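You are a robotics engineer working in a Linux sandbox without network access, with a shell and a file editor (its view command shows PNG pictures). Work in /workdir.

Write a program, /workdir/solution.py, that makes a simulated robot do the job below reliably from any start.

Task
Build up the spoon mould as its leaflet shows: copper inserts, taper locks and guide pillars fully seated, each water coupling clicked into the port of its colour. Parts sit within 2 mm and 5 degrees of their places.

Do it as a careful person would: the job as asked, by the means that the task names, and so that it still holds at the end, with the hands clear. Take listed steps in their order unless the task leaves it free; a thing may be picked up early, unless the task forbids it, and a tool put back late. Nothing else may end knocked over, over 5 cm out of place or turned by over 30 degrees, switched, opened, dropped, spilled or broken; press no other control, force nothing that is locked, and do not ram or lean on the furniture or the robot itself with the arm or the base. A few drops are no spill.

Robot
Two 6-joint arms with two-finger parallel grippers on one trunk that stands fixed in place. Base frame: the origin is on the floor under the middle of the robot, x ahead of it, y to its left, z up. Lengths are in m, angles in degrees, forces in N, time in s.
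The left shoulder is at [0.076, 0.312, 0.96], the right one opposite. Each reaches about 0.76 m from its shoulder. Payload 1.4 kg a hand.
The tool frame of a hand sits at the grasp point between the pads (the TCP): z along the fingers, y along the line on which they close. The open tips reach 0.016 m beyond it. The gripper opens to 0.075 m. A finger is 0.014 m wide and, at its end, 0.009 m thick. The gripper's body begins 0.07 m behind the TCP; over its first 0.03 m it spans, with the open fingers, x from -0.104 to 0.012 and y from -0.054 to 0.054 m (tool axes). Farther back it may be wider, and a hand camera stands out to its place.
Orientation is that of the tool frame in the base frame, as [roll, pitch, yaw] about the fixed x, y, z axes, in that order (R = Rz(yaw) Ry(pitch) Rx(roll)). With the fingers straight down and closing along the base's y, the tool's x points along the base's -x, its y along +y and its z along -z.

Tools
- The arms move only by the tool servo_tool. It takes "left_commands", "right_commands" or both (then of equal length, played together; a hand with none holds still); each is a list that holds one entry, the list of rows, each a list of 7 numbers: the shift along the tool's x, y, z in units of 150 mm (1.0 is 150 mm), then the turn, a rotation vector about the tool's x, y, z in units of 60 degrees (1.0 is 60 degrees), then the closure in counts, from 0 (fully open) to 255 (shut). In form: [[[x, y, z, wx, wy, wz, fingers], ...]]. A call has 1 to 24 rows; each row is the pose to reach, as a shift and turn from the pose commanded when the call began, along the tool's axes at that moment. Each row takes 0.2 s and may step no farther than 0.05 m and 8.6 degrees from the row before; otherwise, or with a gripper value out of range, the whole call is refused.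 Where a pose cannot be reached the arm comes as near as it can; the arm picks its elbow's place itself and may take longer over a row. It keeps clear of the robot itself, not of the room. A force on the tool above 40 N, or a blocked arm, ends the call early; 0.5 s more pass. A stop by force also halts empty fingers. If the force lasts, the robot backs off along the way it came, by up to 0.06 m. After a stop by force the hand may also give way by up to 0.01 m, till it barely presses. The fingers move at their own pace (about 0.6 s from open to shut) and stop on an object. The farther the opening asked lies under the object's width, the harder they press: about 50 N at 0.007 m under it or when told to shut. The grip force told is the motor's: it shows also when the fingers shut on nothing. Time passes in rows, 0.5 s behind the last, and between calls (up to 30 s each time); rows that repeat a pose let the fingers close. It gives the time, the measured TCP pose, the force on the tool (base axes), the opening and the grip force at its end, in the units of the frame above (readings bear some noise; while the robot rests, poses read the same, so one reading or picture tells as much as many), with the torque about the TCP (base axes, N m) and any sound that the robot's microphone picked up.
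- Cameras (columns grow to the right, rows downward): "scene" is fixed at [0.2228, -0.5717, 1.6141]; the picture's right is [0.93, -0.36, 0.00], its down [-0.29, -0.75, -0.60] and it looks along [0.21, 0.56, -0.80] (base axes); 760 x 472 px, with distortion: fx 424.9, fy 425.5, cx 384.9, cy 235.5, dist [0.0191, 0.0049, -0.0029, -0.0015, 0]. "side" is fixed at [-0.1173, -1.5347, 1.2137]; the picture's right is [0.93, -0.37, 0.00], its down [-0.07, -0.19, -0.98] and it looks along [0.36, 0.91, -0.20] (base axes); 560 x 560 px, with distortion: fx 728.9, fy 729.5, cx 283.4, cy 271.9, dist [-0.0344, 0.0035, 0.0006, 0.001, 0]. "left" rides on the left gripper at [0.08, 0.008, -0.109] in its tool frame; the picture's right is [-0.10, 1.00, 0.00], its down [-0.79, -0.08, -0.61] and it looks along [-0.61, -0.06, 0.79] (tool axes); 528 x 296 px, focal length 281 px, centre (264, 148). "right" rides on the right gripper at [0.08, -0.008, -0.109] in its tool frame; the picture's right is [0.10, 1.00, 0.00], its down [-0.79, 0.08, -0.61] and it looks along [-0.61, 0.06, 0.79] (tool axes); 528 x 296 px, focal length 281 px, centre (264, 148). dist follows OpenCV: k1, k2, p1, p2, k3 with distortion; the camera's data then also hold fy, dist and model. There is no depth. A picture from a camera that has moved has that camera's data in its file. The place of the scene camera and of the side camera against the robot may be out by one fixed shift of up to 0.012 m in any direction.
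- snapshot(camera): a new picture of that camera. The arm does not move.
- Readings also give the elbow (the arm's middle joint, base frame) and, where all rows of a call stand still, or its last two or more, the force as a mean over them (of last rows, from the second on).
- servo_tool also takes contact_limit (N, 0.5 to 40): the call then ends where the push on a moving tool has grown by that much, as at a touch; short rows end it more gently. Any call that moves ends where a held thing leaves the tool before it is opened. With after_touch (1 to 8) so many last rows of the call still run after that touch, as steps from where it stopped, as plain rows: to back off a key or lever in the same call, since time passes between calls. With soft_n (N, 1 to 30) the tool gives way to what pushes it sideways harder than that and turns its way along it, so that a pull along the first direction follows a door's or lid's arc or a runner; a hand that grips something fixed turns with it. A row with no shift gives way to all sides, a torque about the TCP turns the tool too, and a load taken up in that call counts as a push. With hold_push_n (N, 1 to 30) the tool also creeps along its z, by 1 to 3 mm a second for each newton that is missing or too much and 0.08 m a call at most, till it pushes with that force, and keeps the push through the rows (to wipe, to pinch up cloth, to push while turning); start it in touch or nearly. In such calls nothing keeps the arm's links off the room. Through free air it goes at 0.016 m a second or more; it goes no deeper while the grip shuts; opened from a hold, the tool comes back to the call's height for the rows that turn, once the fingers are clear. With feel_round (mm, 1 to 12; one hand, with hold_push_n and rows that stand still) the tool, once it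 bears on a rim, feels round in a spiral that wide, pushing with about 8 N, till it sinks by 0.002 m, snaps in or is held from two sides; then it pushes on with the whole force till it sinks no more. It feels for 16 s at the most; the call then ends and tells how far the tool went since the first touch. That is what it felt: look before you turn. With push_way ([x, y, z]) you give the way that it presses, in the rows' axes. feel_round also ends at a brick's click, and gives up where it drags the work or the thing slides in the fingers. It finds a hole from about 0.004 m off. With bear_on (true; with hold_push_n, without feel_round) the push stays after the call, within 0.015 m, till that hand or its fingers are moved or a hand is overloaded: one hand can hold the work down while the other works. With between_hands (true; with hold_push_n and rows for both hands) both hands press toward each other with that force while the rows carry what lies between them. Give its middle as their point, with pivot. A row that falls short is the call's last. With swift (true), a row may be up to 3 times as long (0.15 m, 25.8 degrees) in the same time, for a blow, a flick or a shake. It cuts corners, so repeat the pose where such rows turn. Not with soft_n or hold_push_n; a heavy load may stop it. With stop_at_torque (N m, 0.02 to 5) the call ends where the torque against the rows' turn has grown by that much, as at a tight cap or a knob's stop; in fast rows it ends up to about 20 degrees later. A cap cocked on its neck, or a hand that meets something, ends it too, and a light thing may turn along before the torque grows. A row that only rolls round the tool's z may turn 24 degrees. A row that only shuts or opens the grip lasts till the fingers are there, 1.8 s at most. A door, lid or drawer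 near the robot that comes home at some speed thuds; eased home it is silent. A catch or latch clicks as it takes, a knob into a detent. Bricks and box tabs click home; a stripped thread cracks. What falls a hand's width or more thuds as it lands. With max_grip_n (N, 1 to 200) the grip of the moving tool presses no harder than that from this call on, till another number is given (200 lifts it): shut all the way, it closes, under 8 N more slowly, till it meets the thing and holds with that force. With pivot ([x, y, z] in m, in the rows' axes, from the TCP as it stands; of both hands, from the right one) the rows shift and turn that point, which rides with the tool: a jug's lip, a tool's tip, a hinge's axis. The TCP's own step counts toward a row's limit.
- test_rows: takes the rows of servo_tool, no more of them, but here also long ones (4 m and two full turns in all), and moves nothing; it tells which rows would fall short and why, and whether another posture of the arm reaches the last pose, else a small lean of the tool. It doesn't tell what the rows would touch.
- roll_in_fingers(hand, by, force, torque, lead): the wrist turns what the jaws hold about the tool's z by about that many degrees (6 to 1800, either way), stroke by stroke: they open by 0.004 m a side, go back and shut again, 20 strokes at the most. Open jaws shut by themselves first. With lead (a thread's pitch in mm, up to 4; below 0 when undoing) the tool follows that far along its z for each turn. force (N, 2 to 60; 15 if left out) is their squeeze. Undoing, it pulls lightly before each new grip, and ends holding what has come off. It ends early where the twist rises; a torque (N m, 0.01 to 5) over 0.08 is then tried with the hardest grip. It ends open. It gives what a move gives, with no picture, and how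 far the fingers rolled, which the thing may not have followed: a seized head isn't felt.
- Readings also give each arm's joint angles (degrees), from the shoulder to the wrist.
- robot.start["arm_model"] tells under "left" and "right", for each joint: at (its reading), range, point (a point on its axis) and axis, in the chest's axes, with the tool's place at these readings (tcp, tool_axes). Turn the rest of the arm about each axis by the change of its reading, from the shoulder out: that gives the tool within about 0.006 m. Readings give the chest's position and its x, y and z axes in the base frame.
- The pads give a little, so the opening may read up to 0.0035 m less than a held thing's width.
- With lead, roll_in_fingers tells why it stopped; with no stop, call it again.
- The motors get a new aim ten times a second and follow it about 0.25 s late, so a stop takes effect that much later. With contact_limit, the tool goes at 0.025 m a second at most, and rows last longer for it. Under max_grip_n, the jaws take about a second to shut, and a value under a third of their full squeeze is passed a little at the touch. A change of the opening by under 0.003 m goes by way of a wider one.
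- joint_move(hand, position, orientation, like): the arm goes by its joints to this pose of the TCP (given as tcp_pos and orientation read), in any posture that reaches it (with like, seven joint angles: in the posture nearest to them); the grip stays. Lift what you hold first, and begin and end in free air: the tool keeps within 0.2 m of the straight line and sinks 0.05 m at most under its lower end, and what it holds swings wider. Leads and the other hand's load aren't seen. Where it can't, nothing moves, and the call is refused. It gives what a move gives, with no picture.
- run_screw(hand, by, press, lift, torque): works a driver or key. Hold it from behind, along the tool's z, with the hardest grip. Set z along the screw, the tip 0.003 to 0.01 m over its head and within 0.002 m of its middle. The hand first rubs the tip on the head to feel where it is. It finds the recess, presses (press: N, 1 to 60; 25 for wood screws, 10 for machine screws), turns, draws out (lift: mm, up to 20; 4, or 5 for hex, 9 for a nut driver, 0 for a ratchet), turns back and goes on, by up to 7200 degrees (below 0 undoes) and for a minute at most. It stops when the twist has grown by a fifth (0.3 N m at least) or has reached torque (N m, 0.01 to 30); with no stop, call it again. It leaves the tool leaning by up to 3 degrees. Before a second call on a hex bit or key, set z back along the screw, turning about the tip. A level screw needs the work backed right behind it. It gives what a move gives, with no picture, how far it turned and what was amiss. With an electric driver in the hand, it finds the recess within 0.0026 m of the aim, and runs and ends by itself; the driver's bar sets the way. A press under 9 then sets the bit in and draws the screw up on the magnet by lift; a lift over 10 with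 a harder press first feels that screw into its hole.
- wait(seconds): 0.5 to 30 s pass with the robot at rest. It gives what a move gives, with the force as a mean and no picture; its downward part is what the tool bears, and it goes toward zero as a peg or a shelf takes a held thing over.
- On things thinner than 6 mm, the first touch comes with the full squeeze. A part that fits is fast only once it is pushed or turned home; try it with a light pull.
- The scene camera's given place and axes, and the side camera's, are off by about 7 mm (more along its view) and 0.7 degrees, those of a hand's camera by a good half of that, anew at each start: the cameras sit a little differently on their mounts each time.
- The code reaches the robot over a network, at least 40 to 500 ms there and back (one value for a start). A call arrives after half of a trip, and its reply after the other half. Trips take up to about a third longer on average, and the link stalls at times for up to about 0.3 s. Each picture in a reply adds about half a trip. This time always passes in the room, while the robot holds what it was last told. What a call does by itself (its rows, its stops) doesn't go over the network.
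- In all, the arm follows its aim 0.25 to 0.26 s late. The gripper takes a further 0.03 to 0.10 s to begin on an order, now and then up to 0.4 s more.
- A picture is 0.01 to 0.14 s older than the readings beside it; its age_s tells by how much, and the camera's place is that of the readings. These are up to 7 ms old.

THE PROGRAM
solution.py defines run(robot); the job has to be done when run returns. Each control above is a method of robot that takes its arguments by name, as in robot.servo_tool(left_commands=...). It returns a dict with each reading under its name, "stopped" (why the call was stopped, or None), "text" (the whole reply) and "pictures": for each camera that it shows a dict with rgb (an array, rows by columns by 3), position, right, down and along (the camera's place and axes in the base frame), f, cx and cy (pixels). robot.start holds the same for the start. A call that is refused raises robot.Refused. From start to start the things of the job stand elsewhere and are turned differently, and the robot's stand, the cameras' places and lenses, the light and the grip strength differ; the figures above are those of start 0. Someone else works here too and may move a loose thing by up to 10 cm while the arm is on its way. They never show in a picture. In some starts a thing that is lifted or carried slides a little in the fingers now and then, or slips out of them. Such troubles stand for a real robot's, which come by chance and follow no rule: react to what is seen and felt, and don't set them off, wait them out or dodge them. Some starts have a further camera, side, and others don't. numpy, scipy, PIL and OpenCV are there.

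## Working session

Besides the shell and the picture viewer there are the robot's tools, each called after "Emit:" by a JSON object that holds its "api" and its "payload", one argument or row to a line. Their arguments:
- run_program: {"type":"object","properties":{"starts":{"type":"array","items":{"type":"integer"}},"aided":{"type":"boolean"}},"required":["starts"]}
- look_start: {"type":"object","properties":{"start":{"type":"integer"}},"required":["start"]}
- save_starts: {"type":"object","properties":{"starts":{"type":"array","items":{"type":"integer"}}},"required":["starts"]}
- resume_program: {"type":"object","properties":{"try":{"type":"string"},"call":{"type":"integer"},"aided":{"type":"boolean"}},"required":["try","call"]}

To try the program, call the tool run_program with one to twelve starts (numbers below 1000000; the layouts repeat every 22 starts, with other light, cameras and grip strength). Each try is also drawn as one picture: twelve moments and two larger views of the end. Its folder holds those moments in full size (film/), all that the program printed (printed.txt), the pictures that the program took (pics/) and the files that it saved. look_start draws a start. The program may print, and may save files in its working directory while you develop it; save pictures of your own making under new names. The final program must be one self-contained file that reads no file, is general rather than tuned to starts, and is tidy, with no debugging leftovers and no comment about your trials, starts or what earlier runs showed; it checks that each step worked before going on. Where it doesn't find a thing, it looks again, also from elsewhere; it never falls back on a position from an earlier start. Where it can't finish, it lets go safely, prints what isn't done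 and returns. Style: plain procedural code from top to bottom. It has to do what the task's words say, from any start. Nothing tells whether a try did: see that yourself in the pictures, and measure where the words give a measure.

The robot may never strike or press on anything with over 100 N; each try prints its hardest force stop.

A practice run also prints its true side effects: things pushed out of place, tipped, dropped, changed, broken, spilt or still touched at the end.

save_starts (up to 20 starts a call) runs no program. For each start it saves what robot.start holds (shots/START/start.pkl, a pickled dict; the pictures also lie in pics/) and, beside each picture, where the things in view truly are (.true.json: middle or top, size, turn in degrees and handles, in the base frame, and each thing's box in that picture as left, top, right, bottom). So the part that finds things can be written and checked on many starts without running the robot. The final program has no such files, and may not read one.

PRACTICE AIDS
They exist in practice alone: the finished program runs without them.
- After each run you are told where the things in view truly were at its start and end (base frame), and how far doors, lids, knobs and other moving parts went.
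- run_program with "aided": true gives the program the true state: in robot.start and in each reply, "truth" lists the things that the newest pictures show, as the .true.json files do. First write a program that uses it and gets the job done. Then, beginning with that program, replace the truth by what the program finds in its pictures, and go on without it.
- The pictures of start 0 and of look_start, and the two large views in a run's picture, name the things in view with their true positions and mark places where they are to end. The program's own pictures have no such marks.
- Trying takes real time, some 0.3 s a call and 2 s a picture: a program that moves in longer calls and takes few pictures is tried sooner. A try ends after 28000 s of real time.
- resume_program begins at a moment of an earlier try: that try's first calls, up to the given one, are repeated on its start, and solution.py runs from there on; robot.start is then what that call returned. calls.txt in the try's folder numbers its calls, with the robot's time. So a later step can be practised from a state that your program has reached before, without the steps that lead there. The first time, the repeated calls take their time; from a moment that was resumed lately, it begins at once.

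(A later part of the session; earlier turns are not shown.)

```bash
cd /workdir; cat src/6_room.py src/7_find.py
```

```text
# ---------------------------------------------------------------- keeping clear

# The robot's beam and the feet of its arms, with a berth (base frame, mm).
TRUNK = [((-100, -460, 600), (195, 460, 850)), ((-30, 220, 850), (150, 380, 1040)), ((-30, -380, 850), (150, -220, 1040))]
# The leaflet's face in a frame of its own, whose z runs up the sheet from the middle of its lower edge.
LEAFLET, LEAFLET_LEAN = ((0, -210, 0), (60, 210, 297)), 27


def filled(low, high, spacing):
    """Points all over the faces of a box."""
    axes = [np.linspace(a, b, max(2, math.ceil((b - a) / spacing) + 1)) for a, b in zip(low, high)]
    points = np.stack(np.meshgrid(*axes), -1).reshape(-1, 3)
    return points[((points == low) | (points == high)).any(1)]


def finger_points():
    """Points on the wedge of one finger (mm)."""
    points = []
    for z in (16, 11, 6, 0, -6, -13, -21, -30, -42, -55, -70):
        far, thick = max(-7 - 1.1 * (16 - z), -100), np.interp(z, [-47, -11, 16], [23, 9, 6])
        points += [(x, y, z) for x in np.linspace(7, far, min(3 + (16 - z) // 9, 8)) for y in (0, thick)]
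    return np.array(points)


FINGER_POINTS = finger_points()
BODY_POINTS = np.vstack([filled((-104, -56, -100), (12, 56, -70), 15), filled((-80, -36, -200), (-8, 36, -100), 24),
                         filled((14, -8, -126), (80, 8, -114), 16),
                         filled((-21, -13, -21), (21, 13, -1), 14) @ rot_y(-38).T[[1, 0, 2]] + [80, 0, -109]])


def fingers_at(width):
    finger = FINGER_POINTS * MM + [0, width / 2, 0]
    return np.vstack([finger, finger * [1, -1, 1]])


def hand_points(width):
    return np.vstack([fingers_at(width), BODY_POINTS * MM])


def block(pose, low, high, round_=False):
    """An obstacle: a box in a frame of its own (mm), or the upright cylinder inside that box."""
    middle = apply(pose, np.add(low, high) / 2 * MM)
    return Record(inward=inverse(frame(pose[:3, :3], middle)), middle=middle, half=np.subtract(high, low) / 2 * MM, round=round_)


def arm_blocks(arm):
    """An arm as obstacles, with the berth that the robot itself insists on."""
    M, (elbow, wrist, _) = tool_pose(arm), links(arm.side, arm.q)
    along = rot_z(bearing(wrist - elbow)) @ rot_y(-math.degrees(math.asin((wrist - elbow)[2] / FOREARM)))
    return [block(M, (-130, -80, -260), (40, 80, -45)), block(M, (-70, -70, -45), (30, 70, 40)),
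            block(M, (40, -45, -150), (125, 45, -75)), block(arm.base @ frame(along, elbow), (-60, -65, -75), (310, 65, 65))]


def part_blocks(part):
    return [block(part.pose, *box, part.kind != 'insert') for box in part.shape.boxes]


def fixtures():
    things = [block(np.eye(4), *box) for box in [PLATE, RUNNER, MANIFOLD, BED] + RACKS + NEIGHBOURS]
    return things + [block(S.base, *box) for box in TRUNK] + ([] if S.leaflet is None else [block(S.leaflet, *LEAFLET)])


def bodies(*without):
    return [body for part in S.parts if part.pose is not None and all(part is not one for one in without)
            for body in part_blocks(part)]


def scenery(without=None):
    return fixtures() + bodies(without)


def obstacles(arm, without=None):
    """All that an arm has to keep clear of."""
    return scenery(without) + arm_blocks(other_arm(arm))


def hidden(things, points, eye):
    """Which points lie behind any of these things, seen from the eye."""
    middle, behind = points.mean(0), np.zeros(len(points), bool)
    size, way = length(points - middle).max(), eye - middle
    for thing in things:
        nearest = middle + way * np.clip((thing.middle - middle) @ way / (way @ way), 0, 1)
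        if length(thing.middle - nearest) < length(thing.half) + size:
            behind |= hidden_by([(MM - thing.half, thing.half - MM)], apply(thing.inward, points), apply(thing.inward, eye))
    return behind


def distances(thing, points):
    out = np.abs(apply(thing.inward, points)) - thing.half
    if thing.round:
        out = np.stack([length(out[..., :2] + thing.half[:2]) - thing.half[0], out[..., 2]], -1)
    return length(np.maximum(out, 0)) + np.minimum(out.max(-1), 0)


def clearance(points, things, enough=0.03, floor=TABLE):
    """Smallest distance from the points to the table or a thing, up to what is enough."""
    least = min(enough, points[:, 2].min() - floor)
    low, high = points.min(0), points.max(0)
    for thing in things:
        if length(np.clip(thing.middle, low, high) - thing.middle) < length(thing.half) + least:
            least = min(least, distances(thing, points).min())
    return least


def carried_points(arm):
    points = hand_points(arm.width)
    return points if arm.held is None else np.vstack([points, apply(arm.held.in_hand, arm.held.shape.points)])


def upright_path(arm, M, rise):
    """Joint angles on the way straight up from a pose, or None."""
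    heights = np.linspace(0, rise, 1 + math.ceil(rise / 0.025))[1:]
    path = [reach_near(arm, shifted(M, UP * height)) for height in heights]
    return None if any(q is None for q in path) else path


def route(arm, goal):
    """Up, across and down to the goal's joint angles, no higher than the things on the way demand."""
    here, there, points, things = tool_pose(arm), tool_pose(arm, goal), carried_points(arm), obstacles(arm, arm.held)
    ends = [clearance(apply(M, points), things) for M in (here, there)]
    best, best_room = joint_line(arm.q, goal), -1.0
    for height in np.arange(min(here[2, 3], there[2, 3]), 0.26, 0.02):
        up, down = (upright_path(arm, M, max(0.0, height - M[2, 3])) for M in (here, there))
        if up is None or down is None:
            continue
        start, end = ([arm.q] + up)[-1], ([goal] + down)[-1]
        room = min(clearance(apply(tool_pose(arm, q), points), things) for q in [start] + joint_line(start, end, 2.5))
        if room > best_room:
            best, best_room = up + joint_line(start, end) + ([goal] + down)[-2::-1], room
        if room > 0.022 or (room > 0.8 * min(ends) > 0.004 and np.abs(end - start).max() < 6):
            break
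    return best


def travel(arm, M):
    """Take a hand to a pose, with the other arm out of the way unless it holds a part."""
    if other_arm(arm).held is None:
        park(other_arm(arm))
    arm.fix = frame(p=-UP * SAG * (arm.held.shape.weight if arm.held else 0))
    follow(arm, route(arm, reach(arm, M)))


def rest_joints(arm):
    return backward(arm.side, frame(hand_axes(0, 0), [0.25, 0.42 * arm.side, 1.0]))


def park(arm):
    if np.abs(arm.q - rest_joints(arm)).max() > 6:
        follow(arm, route(arm, rest_joints(arm)))


def viewpoint(arm, target, distance, steepness, swing=0.0, heading=None):
    """A pose of the hand from which its camera sees the target just below the fingers, or None.

    It looks down by about `steepness`, along `heading` or else turned by `swing` from straight out.
    """
    heading = bearing(target - shoulder_of(arm)) + swing if heading is None else heading
    ray = np.array([0, -0.22, 1]) / math.hypot(0.22, 1)
    points, things = carried_points(arm), obstacles(arm, arm.held)
    changes = [(abs(a) / 20 + abs(b) / 10 + abs(c - 1) / 0.2, a, b, c) for a in span(60, 15) for b in span(30, 5)
               for c in (0.85, 1, 1.15, 1.3, 1.5, 1.8)]
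    for _, a, b, c in sorted(changes):
        R = hand_axes(heading + a, 65 - steepness - b) @ arm.mount[:3, :3]
        M = frame(R, target - R @ ray * distance * c) @ inverse(arm.mount)
        if true_joints(arm, M)[1].min() > 5 and steepness + b > 10 and clearance(apply(M, points), things, 0.05) > S.caution:
            return M
    return None


# ---------------------------------------------------------------- finding things on the table

UNSEEN, OTHER, GREEN, STEEL, COPPER, DARK, RED, BLUE = range(8)
SURE = 0.62
COUNTS = {'insert': 4, 'lock': 2, 'red': 1, 'blue': 1, 'pillar': 3, 'thick': 1}
# For each kind: its colour, and points inside it (mm) that show in that colour from all sides.
COLOURS = {'insert': (COPPER, [(x, y, 13) for x in (-21, 0, 19) for y in (-10, 10)]),
           'lock': (DARK, [(0, 0, 7), (0, 0, 17), (0, 0, 26)]),
           'red': (RED, [(0, 0, 20), (0, 0, 24)]), 'blue': (BLUE, [(0, 0, 20), (0, 0, 24)]),
           'pillar': (STEEL, [(0, 0, 28), (0, 0, 66), (0, 0, 72)]), 'thick': (STEEL, [(0, 0, 28), (0, 0, 66), (0, 0, 72)])}


def tints(view):
    """Redness, blueness and brightness of each pixel, as logarithms."""
    c = np.log(cv2.GaussianBlur(view.rgb.astype(np.float32), (0, 0), 0.7) + 6)
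    return np.dstack([c[..., 0] - c[..., 1], c[..., 2] - c[..., 1], c[..., 1]])


def table_grid(step, height=0.0):
    x, y = np.meshgrid(*(np.arange(a * MM, b * MM, step) for a, b in zip(TABLE_LOW, TABLE_HIGH)), indexing='ij')
    return np.c_[x.ravel(), y.ravel(), np.full(x.size, TABLE + height)]


def in_sight(view, points, things):
    seen = (sample(view.free, project(view, points)) > 0) & (apply(inverse(view.pose), points)[:, 2] > 0.04)
    if seen.any():
        seen[seen] = ~hidden(things, points[seen], view.pose[:3, 3])
    return seen


def table_colour(views):
    """The table's tints in these views of one camera."""
    points, things = table_grid(0.01), scenery()
    points = points[points[:, 0] < 0.1]
    return np.median(np.vstack([sample(tints(view), project(view, points[in_sight(view, points, things)])) for view in views]), 0)


def label(view):
    """Sort a view's pixels by their colour against the table's."""
    red, blue, light = np.moveaxis(tints(view) - view.arm.table, 2, 0)
    view.labels = np.select([red > 0.75, (red < -0.2) & (blue - red > 0.55), (light < -1.05) & (np.abs(red) < 0.4) & (blue < 0.45),
                             (red > 0.24) & (blue < 0.04), (np.abs(red) > 0.3) | (np.abs(blue) > 0.3), red + blue > 0.09],
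                            [RED, BLUE, DARK, COPPER, OTHER, STEEL], GREEN)


def colours_at(views, points, things):
    """The colour that each view shows at each point."""
    found = np.zeros((len(views), len(points)), int)
    for row, view in zip(found, views):
        seen = in_sight(view, points, things)
        columns, rows = project(view, points[seen]).round().astype(int).T
        row[seen] = view.labels[rows, columns]
    return found


def find_leaflet(views):
    """The leaflet's pose, from where the green of the table ends at its edges."""
    rims = [((0, y, 0), (0, 0, 5)) for y in range(-200, 201, 25)]
    rims += [((0, 210 * way, z), (0, -5 * way, 0)) for way in (1, -1) for z in range(8, 70, 12)]
    places, inward = np.array(rims).transpose(1, 0, 2) * MM
    things = [block(np.eye(4), *box) for box in [PLATE] + RACKS + NEIGHBOURS]
    middle = np.array([0.0, 0.15, 0.0])
    for limits, steps in (((9, 0.056, 0.16), (3, 0.008, 0.01)), ((2, 0.006, 0.015), (1, 0.002, 0.003))):
        grid = middle + np.stack(np.meshgrid(*map(span, limits, steps)), -1).reshape(-1, 3)
        poses = np.array([frame(rot_z(yaw) @ rot_y(LEAFLET_LEAN), (x, y, TABLE)) for yaw, x, y in grid])
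        inner, outer = (colours_at(views, apply_each(poses, places + way * inward).reshape(-1, 3), things) for way in (1, -1))
        score = ((inner == STEEL) & (outer == GREEN)).reshape(len(views), len(grid), -1).sum((0, 2))
        middle = grid[score.argmax()]
    S.log.append(('leaflet', middle, score.max())) #DEV
    return poses[score.argmax()]


def heart(kind):
    """The point of a part that shows its colour most surely."""
    return {'insert': 13, 'lock': 17, 'red': 22, 'blue': 22}.get(kind, 70) * MM * UP


def rests(kind, fallen):
    """The poses in which a part can rest with its heart above the origin."""
    if kind == 'insert':
        turns = [rot_x(90), rot_x(-90), rot_x(180), rot_y(90), rot_y(-90)] if fallen else [np.eye(3)]
    else:
        turns = [rot_y(tilt) for tilt in {'red': (62, 90, 118), 'blue': (62, 90, 118)}.get(kind, (94,))] if fallen else [np.eye(3)]
    poses = []
    for R in turns:
        middle, low = R @ heart(kind), (SHAPES[kind].points @ R.T)[:, 2].min()
        yaws = range(0, 360 if fallen else 180, 15) if fallen or kind == 'insert' else [0]
        poses += [frame(rot_z(yaw)) @ frame(R, -np.r_[middle[:2], low]) for yaw in yaws]
    return poses


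def open_outline(shape, pose, things):
    """A part's outline without the edges that other things hide when it is near this pose."""
    def outline(eye):
        edges = shape.outline(eye)
        return edges[~hidden(things, apply(pose, edges[:, :3] * MM), apply(pose, eye * MM))]
    return outline


def colour_share(views, kind, poses, things):
    """For each pose of a part, how well the views agree with its colour."""
    colour, probes = COLOURS[kind]
    points = apply_each(poses, np.array(probes) * MM)
    found = colours_at(views, points.reshape(-1, 3), things).reshape(len(views), len(poses), -1)
    return ((found == colour).sum((0, 2)) / ((found != UNSEEN).sum((0, 2)) + 0.5 * len(probes)))


def nearest_views(views, point, things, count):
    seeing = [view for view in views if in_sight(view, point[None], things)[0]]
    return sorted(seeing, key=lambda view: length(view.pose[:3, 3] - point))[:count]


def floor_under(points):
    """Height of what a part would rest on at these places."""
    heights = np.full(len(points), TABLE)
    for low, high in [BED, PLATE, MANIFOLD] + RACKS:
        heights[((points[:, :2] > np.array(low[:2]) * MM) & (points[:, :2] < np.array(high[:2]) * MM)).all(1)] = high[2] * MM
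    return heights


def open_cells(step):
    """Places where a loose part may be."""
    cells = table_grid(step)
    sheet = apply(inverse(S.leaflet), cells)
    cells[:, 2] = floor_under(cells)
    return cells[(sheet[:, 0] < 0) | (np.abs(sheet[:, 1]) > 0.212)]


def guesses(views, kind, fallen, things, cells):
    """Likely poses of a part of this kind over these cells, the best first."""
    shape, postures, colour = SHAPES[kind], rests(kind, fallen), COLOURS[kind][0]
    rises = np.array([apply(pose, heart(kind))[2] for pose in postures])
    found = colours_at(views, cells + UP * rises.mean(), things)
    cells = cells[(found == colour).sum(0) / ((found != UNSEEN).sum(0) + 0.5) > 0.4]
    tiles, best = np.floor(cells / [0.04, 0.04, 0.005]), []
    for tile in np.unique(tiles, axis=0):
        spots = cells[(tiles == tile).all(1)]
        near = nearest_views(views, spots.mean(0) + UP * rises.mean(), things, 6)
        poses = np.array([[shifted(posture, spot) for spot in spots] for posture in postures])
        shares = colour_share(views, kind, poses.reshape(-1, 4, 4), things).reshape(poses.shape[:2])
        for row, share in zip(poses, shares):
            good = share > max(0.35, 0.7 * shares.max())
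            if near and good.any():
                middle = row[good][good.sum() // 2]
                outline = open_outline(shape, middle, things)
                support, count = sum(np.array(edge_scores(view, outline, middle, row[good] @ inverse(middle))) for view in near)
                score = support / (count + 30)
                best.append((score.max(), row[good][score.argmax()]))
    return sorted(best, key=lambda pair: -pair[0])


def fit_part(views, kind, pose, things, loose=False):
    """Fit a resting part to the views; loose if it may lean on something."""
    middle = apply(pose, heart(kind))
    near = nearest_views(views, middle, things, 8)
    if not near:
        return Record(kind=kind, pose=pose, share=0.0, count=0, merit=0.0, colour=0.0, views=0)
    tip, rise = (8, 0.003) if loose else (0.1, 0.0005)
    found = fit(near, open_outline(SHAPES[kind], pose, things), pose, frame(p=middle), [tip, tip, 8, 0.004, 0.004, rise], (4, 3, 2, 2))
    found.kind, found.shape, found.views = kind, SHAPES[kind], len(near)
    found.colour = colour_share(views, kind, found.pose[None], things)[0]
    found.merit = found.share * found.count / (found.count + 20) * min(1, found.colour / 0.5)
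    return found


def variants(kind, pose):
    """Other readings of the same edges: the other way round, or the other size of pillar."""
    centre = frame(p=UP * {'red': 0.023, 'blue': 0.023}.get(kind, SHAPES[kind].height / 2))
    turns = [rot_z(180), rot_x(180), rot_y(180)] if kind == 'insert' else [rot_x(180)]
    poses = [pose] + [pose @ centre @ frame(R) @ inverse(centre) for R in turns]
    poses = [other for other in poses if lean(pose) > 20 or lean(other) < 20]
    return [(name, other) for name in (('pillar', 'thick') if kind == 'pillar' else (kind,)) for other in poses]


def find_parts(views, kind, fallen, count, cells):
    """Up to so many parts of a kind that no known part accounts for, the surest first."""
    things, found = scenery(), []
    candidates = [pose for score, pose in guesses(views, kind, fallen, things, cells) if score > 0.04]
    for _ in range(count + 10):
        bodies = [body for one in S.parts + found if one.pose is not None for body in part_blocks(one)]
        candidates = [pose for pose in candidates if clearance(apply(pose, SHAPES[kind].points), bodies, floor=-1) > -0.003]
        if not candidates or sum(one.merit > SURE for one in found) >= count:
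            break
        close = [length(apply(pose, heart(kind)) - apply(candidates[0], heart(kind))) < 0.012 for pose in candidates]
        rivals = [pose for pose, near in zip(candidates, close) if near][:4]
        candidates = [pose for pose, near in zip(candidates, close) if not near]
        rough = max((fit_part(views, kind, pose, things, fallen) for pose in rivals), key=lambda one: one.merit)
        if rough.merit > 0.3:
            fits = [fit_part(views, name, pose, things, fallen) for name, pose in variants(kind, rough.pose)]
            fits.sort(key=lambda one: -one.merit)
            fits[0].fits = fits #DEV
            found += fits[:1] if fits[0].merit > 0.4 else []
    return sorted(found, key=lambda one: -one.merit)
```

```bash
cd /workdir; cat src/8_plan.py src/9_look.py
```

```text
# ---------------------------------------------------------------- choosing grips and moves

GRIP_POINT = np.array([0.002, 0.0, 0.011])
GRIP_WIDTH = {'lock': 0.0265, 'red': 0.020, 'blue': 0.020, 'pillar': 0.016, 'thick': 0.020}
SEAT_DEPTH = {'insert': 0.013, 'lock': 0.012, 'red': 0.014, 'blue': 0.014, 'pillar': 0.026, 'thick': 0.026}
# Heights on a part (mm) for the middle of the pads, and what each costs. The first is used on fallen parts too.
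PAD_HEIGHTS = {'insert': [(13, 0), (24.3, 0)], 'lock': [(18.5, 0), (23, 2), (30, 6)], 'red': [(23.5, 0), (29, 3)],
               'blue': [(23.5, 0), (29, 3)], 'pillar': [(54, 0.3), (45, 0), (64, 2)], 'thick': [(54, 0.3), (45, 0), (64, 2)]}
# How deep the hand has to take a part before it lets go, and what it costs not to take it all the way.
RELEASE_DEPTHS = {'insert': [(0.002, 0), (-0.002, 5)], 'lock': [(0.006, 0), (0.001, 3), (-0.003, 6)],
                  'red': [(0.014, 0), (0.006, 4)], 'blue': [(0.014, 0), (0.006, 4)],
                  'pillar': [(0.026, 0), (0.012, 4)], 'thick': [(0.026, 0), (0.012, 4)]}
FIELD_LOW, FIELD_STEP, FIELD_SIZE = np.array([-0.46, -0.60, -0.048]), 0.004, (205, 290, 76)


def distance_field(things, field=None):
    """A grid of the distances to the nearest thing, up to 3 cm."""
    field = np.full(FIELD_SIZE, 0.03, np.float32) if field is None else field.copy()
    for thing in things:
        extent = np.abs(thing.inward[:3, :3].T) @ thing.half + 0.034
        low, high = (np.clip((thing.middle + way * extent - FIELD_LOW) / FIELD_STEP, 0, FIELD_SIZE).astype(int) for way in (-1, 1))
        cells = tuple(map(slice, low, high))
        field[cells] = np.minimum(field[cells], distances(thing, FIELD_LOW + FIELD_STEP * np.moveaxis(np.mgrid[cells], 0, -1)))
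    return field


def room(field, poses, points, floor=TABLE):
    """For each pose, the smallest distance of these points to the table or a thing."""
    least = np.empty(len(poses))
    for first in range(0, len(poses), 500):
        placed = apply_each(poses[first:first + 500], points)
        near = map_coordinates(field, np.moveaxis((placed - FIELD_LOW) / FIELD_STEP, -1, 0), order=1, mode='nearest')
        least[first:first + 500] = np.minimum(near, placed[..., 2] - floor).min(1)
    return least


def side_hold(spin, tilt, height):
    """The hand's pose in a part's frame, with the middle of the pads on its axis at this height (mm)."""
    R = hand_axes(spin, tilt)
    return frame(R, UP * height * MM - R @ GRIP_POINT)


def grips_for(kind, fallen):
    """The ways to hold a part. Each has the hand's poses that give the same hold, turned about the part's axis."""
    grips = []
    for i, (height, cost) in enumerate(PAD_HEIGHTS[kind]):
        tilts = list(range(-40, 76, 5))
        if fallen and i == 0:
            tilts += list(range(-180, -45, 10)) + list(range(80, 180, 10))
        for tilt in tilts:
            if kind == 'insert':
                grips += [Record(holds=[side_hold(spin, tilt, height)], width=width, cost=cost, note=(spin, tilt, height))
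                          for spin, width in ((90, 0.062), (-90, 0.062), (0, 0.038), (180, 0.038))]
            else:
                grips.append(Record(holds=[side_hold(spin, tilt, height) for spin in range(0, 360, 15)],
                                    width=GRIP_WIDTH[kind], cost=cost, note=(tilt, height)))
    return grips


def opening_for(width):
    return min(0.075, width + 0.014)


def strain(arm, hands, width, field):
    """How awkward each pose of the hand is: near to things, or to the end of the reach. Infinite if impossible."""
    q, spare = true_joints(arm, hands)
    cost = np.full(len(hands), np.inf)
    good = np.flatnonzero((spare.min(1) > 0) & (np.abs(hands[:, 2, 1]) < 0.2) & (hands[:, 2, 2] < -0.2))
    body = np.minimum(room(field, hands[good], BODY_POINTS * MM), 0.025)
    good, body = good[body > 0.002], body[body > 0.002]
    fingers = np.minimum(room(field, hands[good], fingers_at(width), TABLE - 0.006), 0.010)
    limits = np.maximum(0, 12 - spare[good][:, [0, 1, 3, 4, 5]]).sum(1)
    cost[good] = (((0.010 - fingers) / 0.005) ** 2 + ((0.025 - body) / 0.010) ** 2 + (np.maximum(0, 60 - q[good, 2]) / 12) ** 2
                  + (limits / 6) ** 2 + (hands[good, 2, 1] / 0.15) ** 2 + np.where(fingers < -0.001, np.inf, 0))
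    return cost


def grip_strains(poses, grips, wanted, field, spare):
    """Strain and best hold for each pose of a part, arm and wanted grip, with the fingers this much wider than the part."""
    cost = np.full((len(poses), 2, len(grips)), np.inf)
    spin = np.zeros(cost.shape, int)
    widths = np.array([grip.width for grip in grips])
    for a, arm in enumerate(S.arms):
        for width in set(widths):
            chosen = np.flatnonzero(wanted[a] & (widths == width))
            if len(chosen) and len(poses):
                hands = poses[:, None, None] @ np.array([grips[g].holds for g in chosen])
                each = strain(arm, hands.reshape(-1, 4, 4), min(0.075, width + spare), field).reshape(hands.shape[:3])
                cost[:, a, chosen], spin[:, a, chosen] = each.min(2), each.argmin(2)
    return cost, spin


def mouth_pose(place):
    """A part's pose just as it enters its place."""
    return frame(rot_z(math.copysign(90, place.mouth[1])), place.mouth * MM)


def seat_costs(place, grips, field):
    """Cost, best hold and depth of seating a part, for each arm and grip."""
    depths, extras = np.array(RELEASE_DEPTHS[place.kind]).T
    poses = np.array([shifted(mouth_pose(place), -UP * depth) for depth in depths])
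    cost, spin = grip_strains(poses, grips, np.ones((2, len(grips)), bool), field, 0.008)
    tilts = np.array([180 - lean(grip.holds[0]) for grip in grips])
    cost += extras[:, None, None] + np.abs(tilts - 20) / 40
    for a, arm in enumerate(S.arms):
        for g in np.flatnonzero(np.isfinite(cost[:, a]).any(0)):
            above = [shifted(mouth_pose(place), UP * 0.025) @ grips[g].holds[s] for s in spin[:, a, g]]
            cost[true_joints(arm, np.array(above))[1].min(1) <= 0, a, g] = np.inf
    best = cost.argmin(0)
    return cost.min(0), np.take_along_axis(spin, best[None], 0)[0], depths[best]


def spare_poses(kind, fallen, field):
    """Poses in which a part may be set down on the free table before the robot, and what each costs."""
    postures = rests(kind, False) + ([pose for pose in rests(kind, True) if 80 < lean(pose) < 100] if fallen else [])
    postures = [shifted(pose, -apply(pose, UP * SHAPES[kind].height / 2) * [1, 1, 0]) for pose in postures]
    poses = np.array([shifted(pose, (x, y, TABLE)) for x in (-0.19, -0.163, -0.135, -0.09, -0.05)
                      for y in np.arange(-0.35, 0.281, 0.035) for pose in postures])
    gap = room(field, poses, SHAPES[kind].points, -1)
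    return poses[gap > 0.012], (0.03 - gap[gap > 0.012]) / 0.012


def best_move(part, place, field, stops):
    """The first move of the cheapest way for a part into a place, with up to so many stops on the table."""
    fallen = stops > 1
    grips = grips_for(part.kind, fallen)
    if part.in_hand is not None:
        spins = [0] if part.kind == 'insert' else range(0, 360, 15)
        grips.append(Record(holds=[frame(rot_z(spin)) @ inverse(part.in_hand) for spin in spins], width=part.width, cost=0, note='held'))
    grip_cost = np.array([grip.cost for grip in grips])
    pick, pick_spin = (x[0] for x in grip_strains(part.pose[None], grips, np.full((2, len(grips)), part.in_hand is None), field, 0.014))
    pick[[arm.held is part for arm in S.arms], -1] = 0
    onward, spin, depth = seat_costs(place, grips, field)
    goal = np.tile(mouth_pose(place), (2, len(grips), 1, 1))
    best = Record(cost=math.inf)
    for stop in range(stops + 1):
        if stop == 1:
            poses, pose_cost = spare_poses(part.kind, fallen, field)
            table, table_spin = grip_strains(poses, grips, np.isfinite(pick) | np.isfinite(onward) | (stops > 1), field, 0.014)
        if stop:
            pause = (table + onward + grip_cost).min((1, 2)) + pose_cost + (8 if part.kind in ('red', 'blue') else 4)
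            choice = (table + pause[:, None, None]).argmin(0)
            onward, spin = (np.take_along_axis(x, choice[None], 0)[0] for x in (table + pause[:, None, None], table_spin))
            goal = poses[choice]
        total = pick + grip_cost + onward
        a, g = np.unravel_index(total.argmin(), total.shape)
        if total[a, g] < best.cost:
            hold = grips[g].holds[pick_spin[a, g]]
            best = Record(cost=total[a, g], arm=S.arms[a], part=part, place=None if stop else place, depth=depth[a, g], hold=hold,
                          width=grips[g].width, goal=goal[a, g] @ grips[g].holds[spin[a, g]] @ inverse(hold))
            best.note = (stop, grips[g].note, round(pick[a, g], 1), round(onward[a, g], 1)) #DEV
        if best.cost < 6 + 4 * stop or not np.isfinite(pick).any() or not np.isfinite(onward).any():
            break
    return best


def choose_move(place):
    """The best next move towards filling a place, or None."""
    parts = [arm.held for arm in S.arms if arm.held]
    parts = parts or [part for part in S.parts if part.kind == place.kind and part.pose is not None and not part.seated]
    best = Record(cost=math.inf)
    for direct in (True, False):
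        for part in parts if best.cost > 6 else []:
            move = best_move(part, place, distance_field(bodies(part), S.field), 0 if direct and not part.fallen else 1 + 2 * part.fallen)
            move.cost += 3 * part.failures
            best = move if move.cost < best.cost else best
    return best if best.cost < math.inf else None


# ---------------------------------------------------------------- looking round

# Views of the first look round: target x and y (mm), distance, steepness and swing.
SURVEY = {'left': [(-20, 30, 0.40, 55, 0), (-130, 170, 0.36, 72, -25), (-60, 260, 0.34, 65, 15), (90, 220, 0.32, 58, 5),
                   (-130, -60, 0.36, 62, 0), (70, 0, 0.33, 50, -10), (0, 60, 0.24, 30, 25), (-20, 100, 0.26, 38, -45)],
          'right': [(-20, -40, 0.40, 55, 0), (-130, -230, 0.36, 72, 25), (70, -260, 0.32, 58, -5), (-130, 0, 0.36, 62, 0),
                    (70, -80, 0.33, 50, 10), (0, -60, 0.24, 30, -25), (-20, -150, 0.26, 38, 45)]}


def locate_mould():
    """The mould's pose in the base frame, or None. The arms make way for the fixed cameras if they have to."""
    pictures = S.robot.start['pictures']
    for x, y, z, heading in ((0.25, 0.42, 1.0, 0), (0.10, 0.52, 1.05, 60), (0.22, 0.22, 1.08, 0), (0.36, 0.40, 1.08, -10), (0.25, 0.42, 1.0, 0)):
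        for name in ('scene', 'side', 'left', 'right'):
            pose = find_mould(make_view(pictures[name])) if name in pictures else None
            if pose is not None:
                return pose
        for arm in S.arms:
            joint_move(arm, backward(arm.side, frame(hand_axes(heading * arm.side, 5), [x, y * arm.side, z])))
        pictures = {name: S.robot.snapshot(camera=name)['pictures'][name] for name in pictures}
    return None


def survey():
    """Look at the mould and the table from all round, and calibrate each arm by the mould."""
    views = []
    for arm in S.arms:
        own, measured = [], False
        for x, y, *how in SURVEY[arm.name]:
            M = viewpoint(arm, np.array([x * MM, y * MM, TABLE / 2]), *how)
            if M is None:
                continue
            travel(arm, M)
            view = hand_view(arm, 0)
            own.append(view)
            measured = measured or measure_mount(arm, own)
            view.pose = tool_pose(arm) @ arm.mount
            cover_fingers(view, 4)
            view.placed = sight_mould(view, lost=len(arm.sights) < 2) or sight_mould(view, lost=True)
            calibrate(arm)
        arm.table = table_colour(own)
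        for view in own:
            view.pose = view.pose if view.placed else tool_pose(arm, view.q) @ arm.mount
            label(view)
        views += own
    return views


def cover_hand(view, arm):
    """Take another arm's hand out of a view."""
    M, finger = tool_pose(arm), FINGER_POINTS + [0, arm.width / MM / 2, 0]
    for body in (finger, finger * [1, -1, 1], BODY_POINTS[BODY_POINTS[:, 0] <= 12], BODY_POINTS[BODY_POINTS[:, 0] > 12]):
        if apply(inverse(view.pose) @ M, body * MM)[:, 2].min() > 0.02:
            cover(view, apply(M, body * MM), 2)


def placed_view(arm):
    """A hand view that is put right by the mould in it, if enough of that shows. So is the arm's pose."""
    view = hand_view(arm)
    cover_hand(view, other_arm(arm))
    free = view.free.copy()
    if arm.held is not None:
        arm.held.pose = tool_pose(arm) @ arm.held.in_hand
    for part in S.parts:
        if part.pose is not None and not part.seated and apply(inverse(view.pose) @ part.pose, part.shape.points)[:, 2].min() > 0.02:
            cover(view, apply(part.pose, part.shape.points), 3)
    view.placed = sight_mould(view)
    view.edges, view.sighted, view.state = edge_pixels(view, mould_outline, np.eye(4))[1], S.log[-1], pickle.dumps([(p.pose, p.seated, p.in_hand) for p in S.parts]) #DEV
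    view.free = free
    if view.placed:
        arm.fix = view.pose @ inverse(tool_pose(arm) @ arm.mount) @ arm.fix
    label(view)
    return view


def look_at(target, distance, steepness, swings):
    """Views of a spot from the nearer arm."""
    arm, views = min(S.arms, key=lambda one: length(shoulder_of(one) - target)), []
    for swing in swings:
        arm.closure = 0
        M = viewpoint(arm, target, distance, steepness, swing)
        if M is not None:
            travel(arm, M)
            views.append(placed_view(arm))
    return views


def lost_parts():
    return [part for part in S.parts if part.pose is None]


def take_stock(views, cells, inspected):
    """Give the lost parts their poses where the views leave no doubt. Returns a spot that needs a closer look, or None."""
    for fallen in (False, True):
        doubts = []
        for kind in ('insert', 'lock', 'red', 'blue', 'pillar'):
            lost = [part for part in lost_parts() if part.kind.replace('thick', 'pillar') == kind]
            for found in find_parts(views, kind, fallen, len(lost), cells) if lost else []:
                spot = apply(found.pose, UP * found.shape.height / 2)
                looked = any(length(spot - other) < 0.03 for other in inspected)
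                part = next((part for part in lost if part.pose is None and part.kind == found.kind), None)
                note(f'   stock {found.kind} fallen={fallen} merit {found.merit:.2f} views {found.views} colour {found.colour:.2f} at', spot / MM, f'lean {lean(found.pose):.0f} looked={looked}', [round(f.merit, 2) for f in found.fits]) #DEV
                if part is not None and (found.merit > 0.56 if looked else found.merit > SURE and found.views > 1 and not fallen):
                    part.pose, part.fallen = found.pose, lean(found.pose) > 20
                elif part is not None and not looked:
                    doubts.append((found.merit, spot, part))
        doubts = [doubt for doubt in doubts if doubt[2].pose is None and doubt[0] > (0.45 if fallen else 0.5)]
        if doubts:
            return max(doubts, key=lambda doubt: doubt[0])[1]
    return None


def search_table(views, around=None):
    """Look until no part is lost, beginning round the spot where one was last. False if some stay lost."""
    inspected, visited, spots = [], [], open_cells(0.04)
    cells = open_cells(0.003)
    for turn_number in range(10):
        near = cells[:, 2] == TABLE if around is None else length(cells[:, :2] - around[:2]) < 0.125 + 0.06 * turn_number
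        doubt = take_stock(views, cells[near], inspected) if views else None
        if not lost_parts():
            return True
        if doubt is not None:
            inspected.append(doubt)
            views = views + look_at(doubt, 0.2, 50, (-30, 30))
            continue
        seen = sum(in_sight(view, spots + UP * 0.012, scenery()) * 1.0 for view in views) + np.zeros(len(spots))
        seen += sum(3 * (length(spots - spot) < 0.08) for spot in visited) + (0 if around is None else length(spots - around) / 0.06)
        visited.append(spots[seen.argmin()])
        views = views + look_at(visited[-1], 0.34, 65, (-20, 20))
    return False
```

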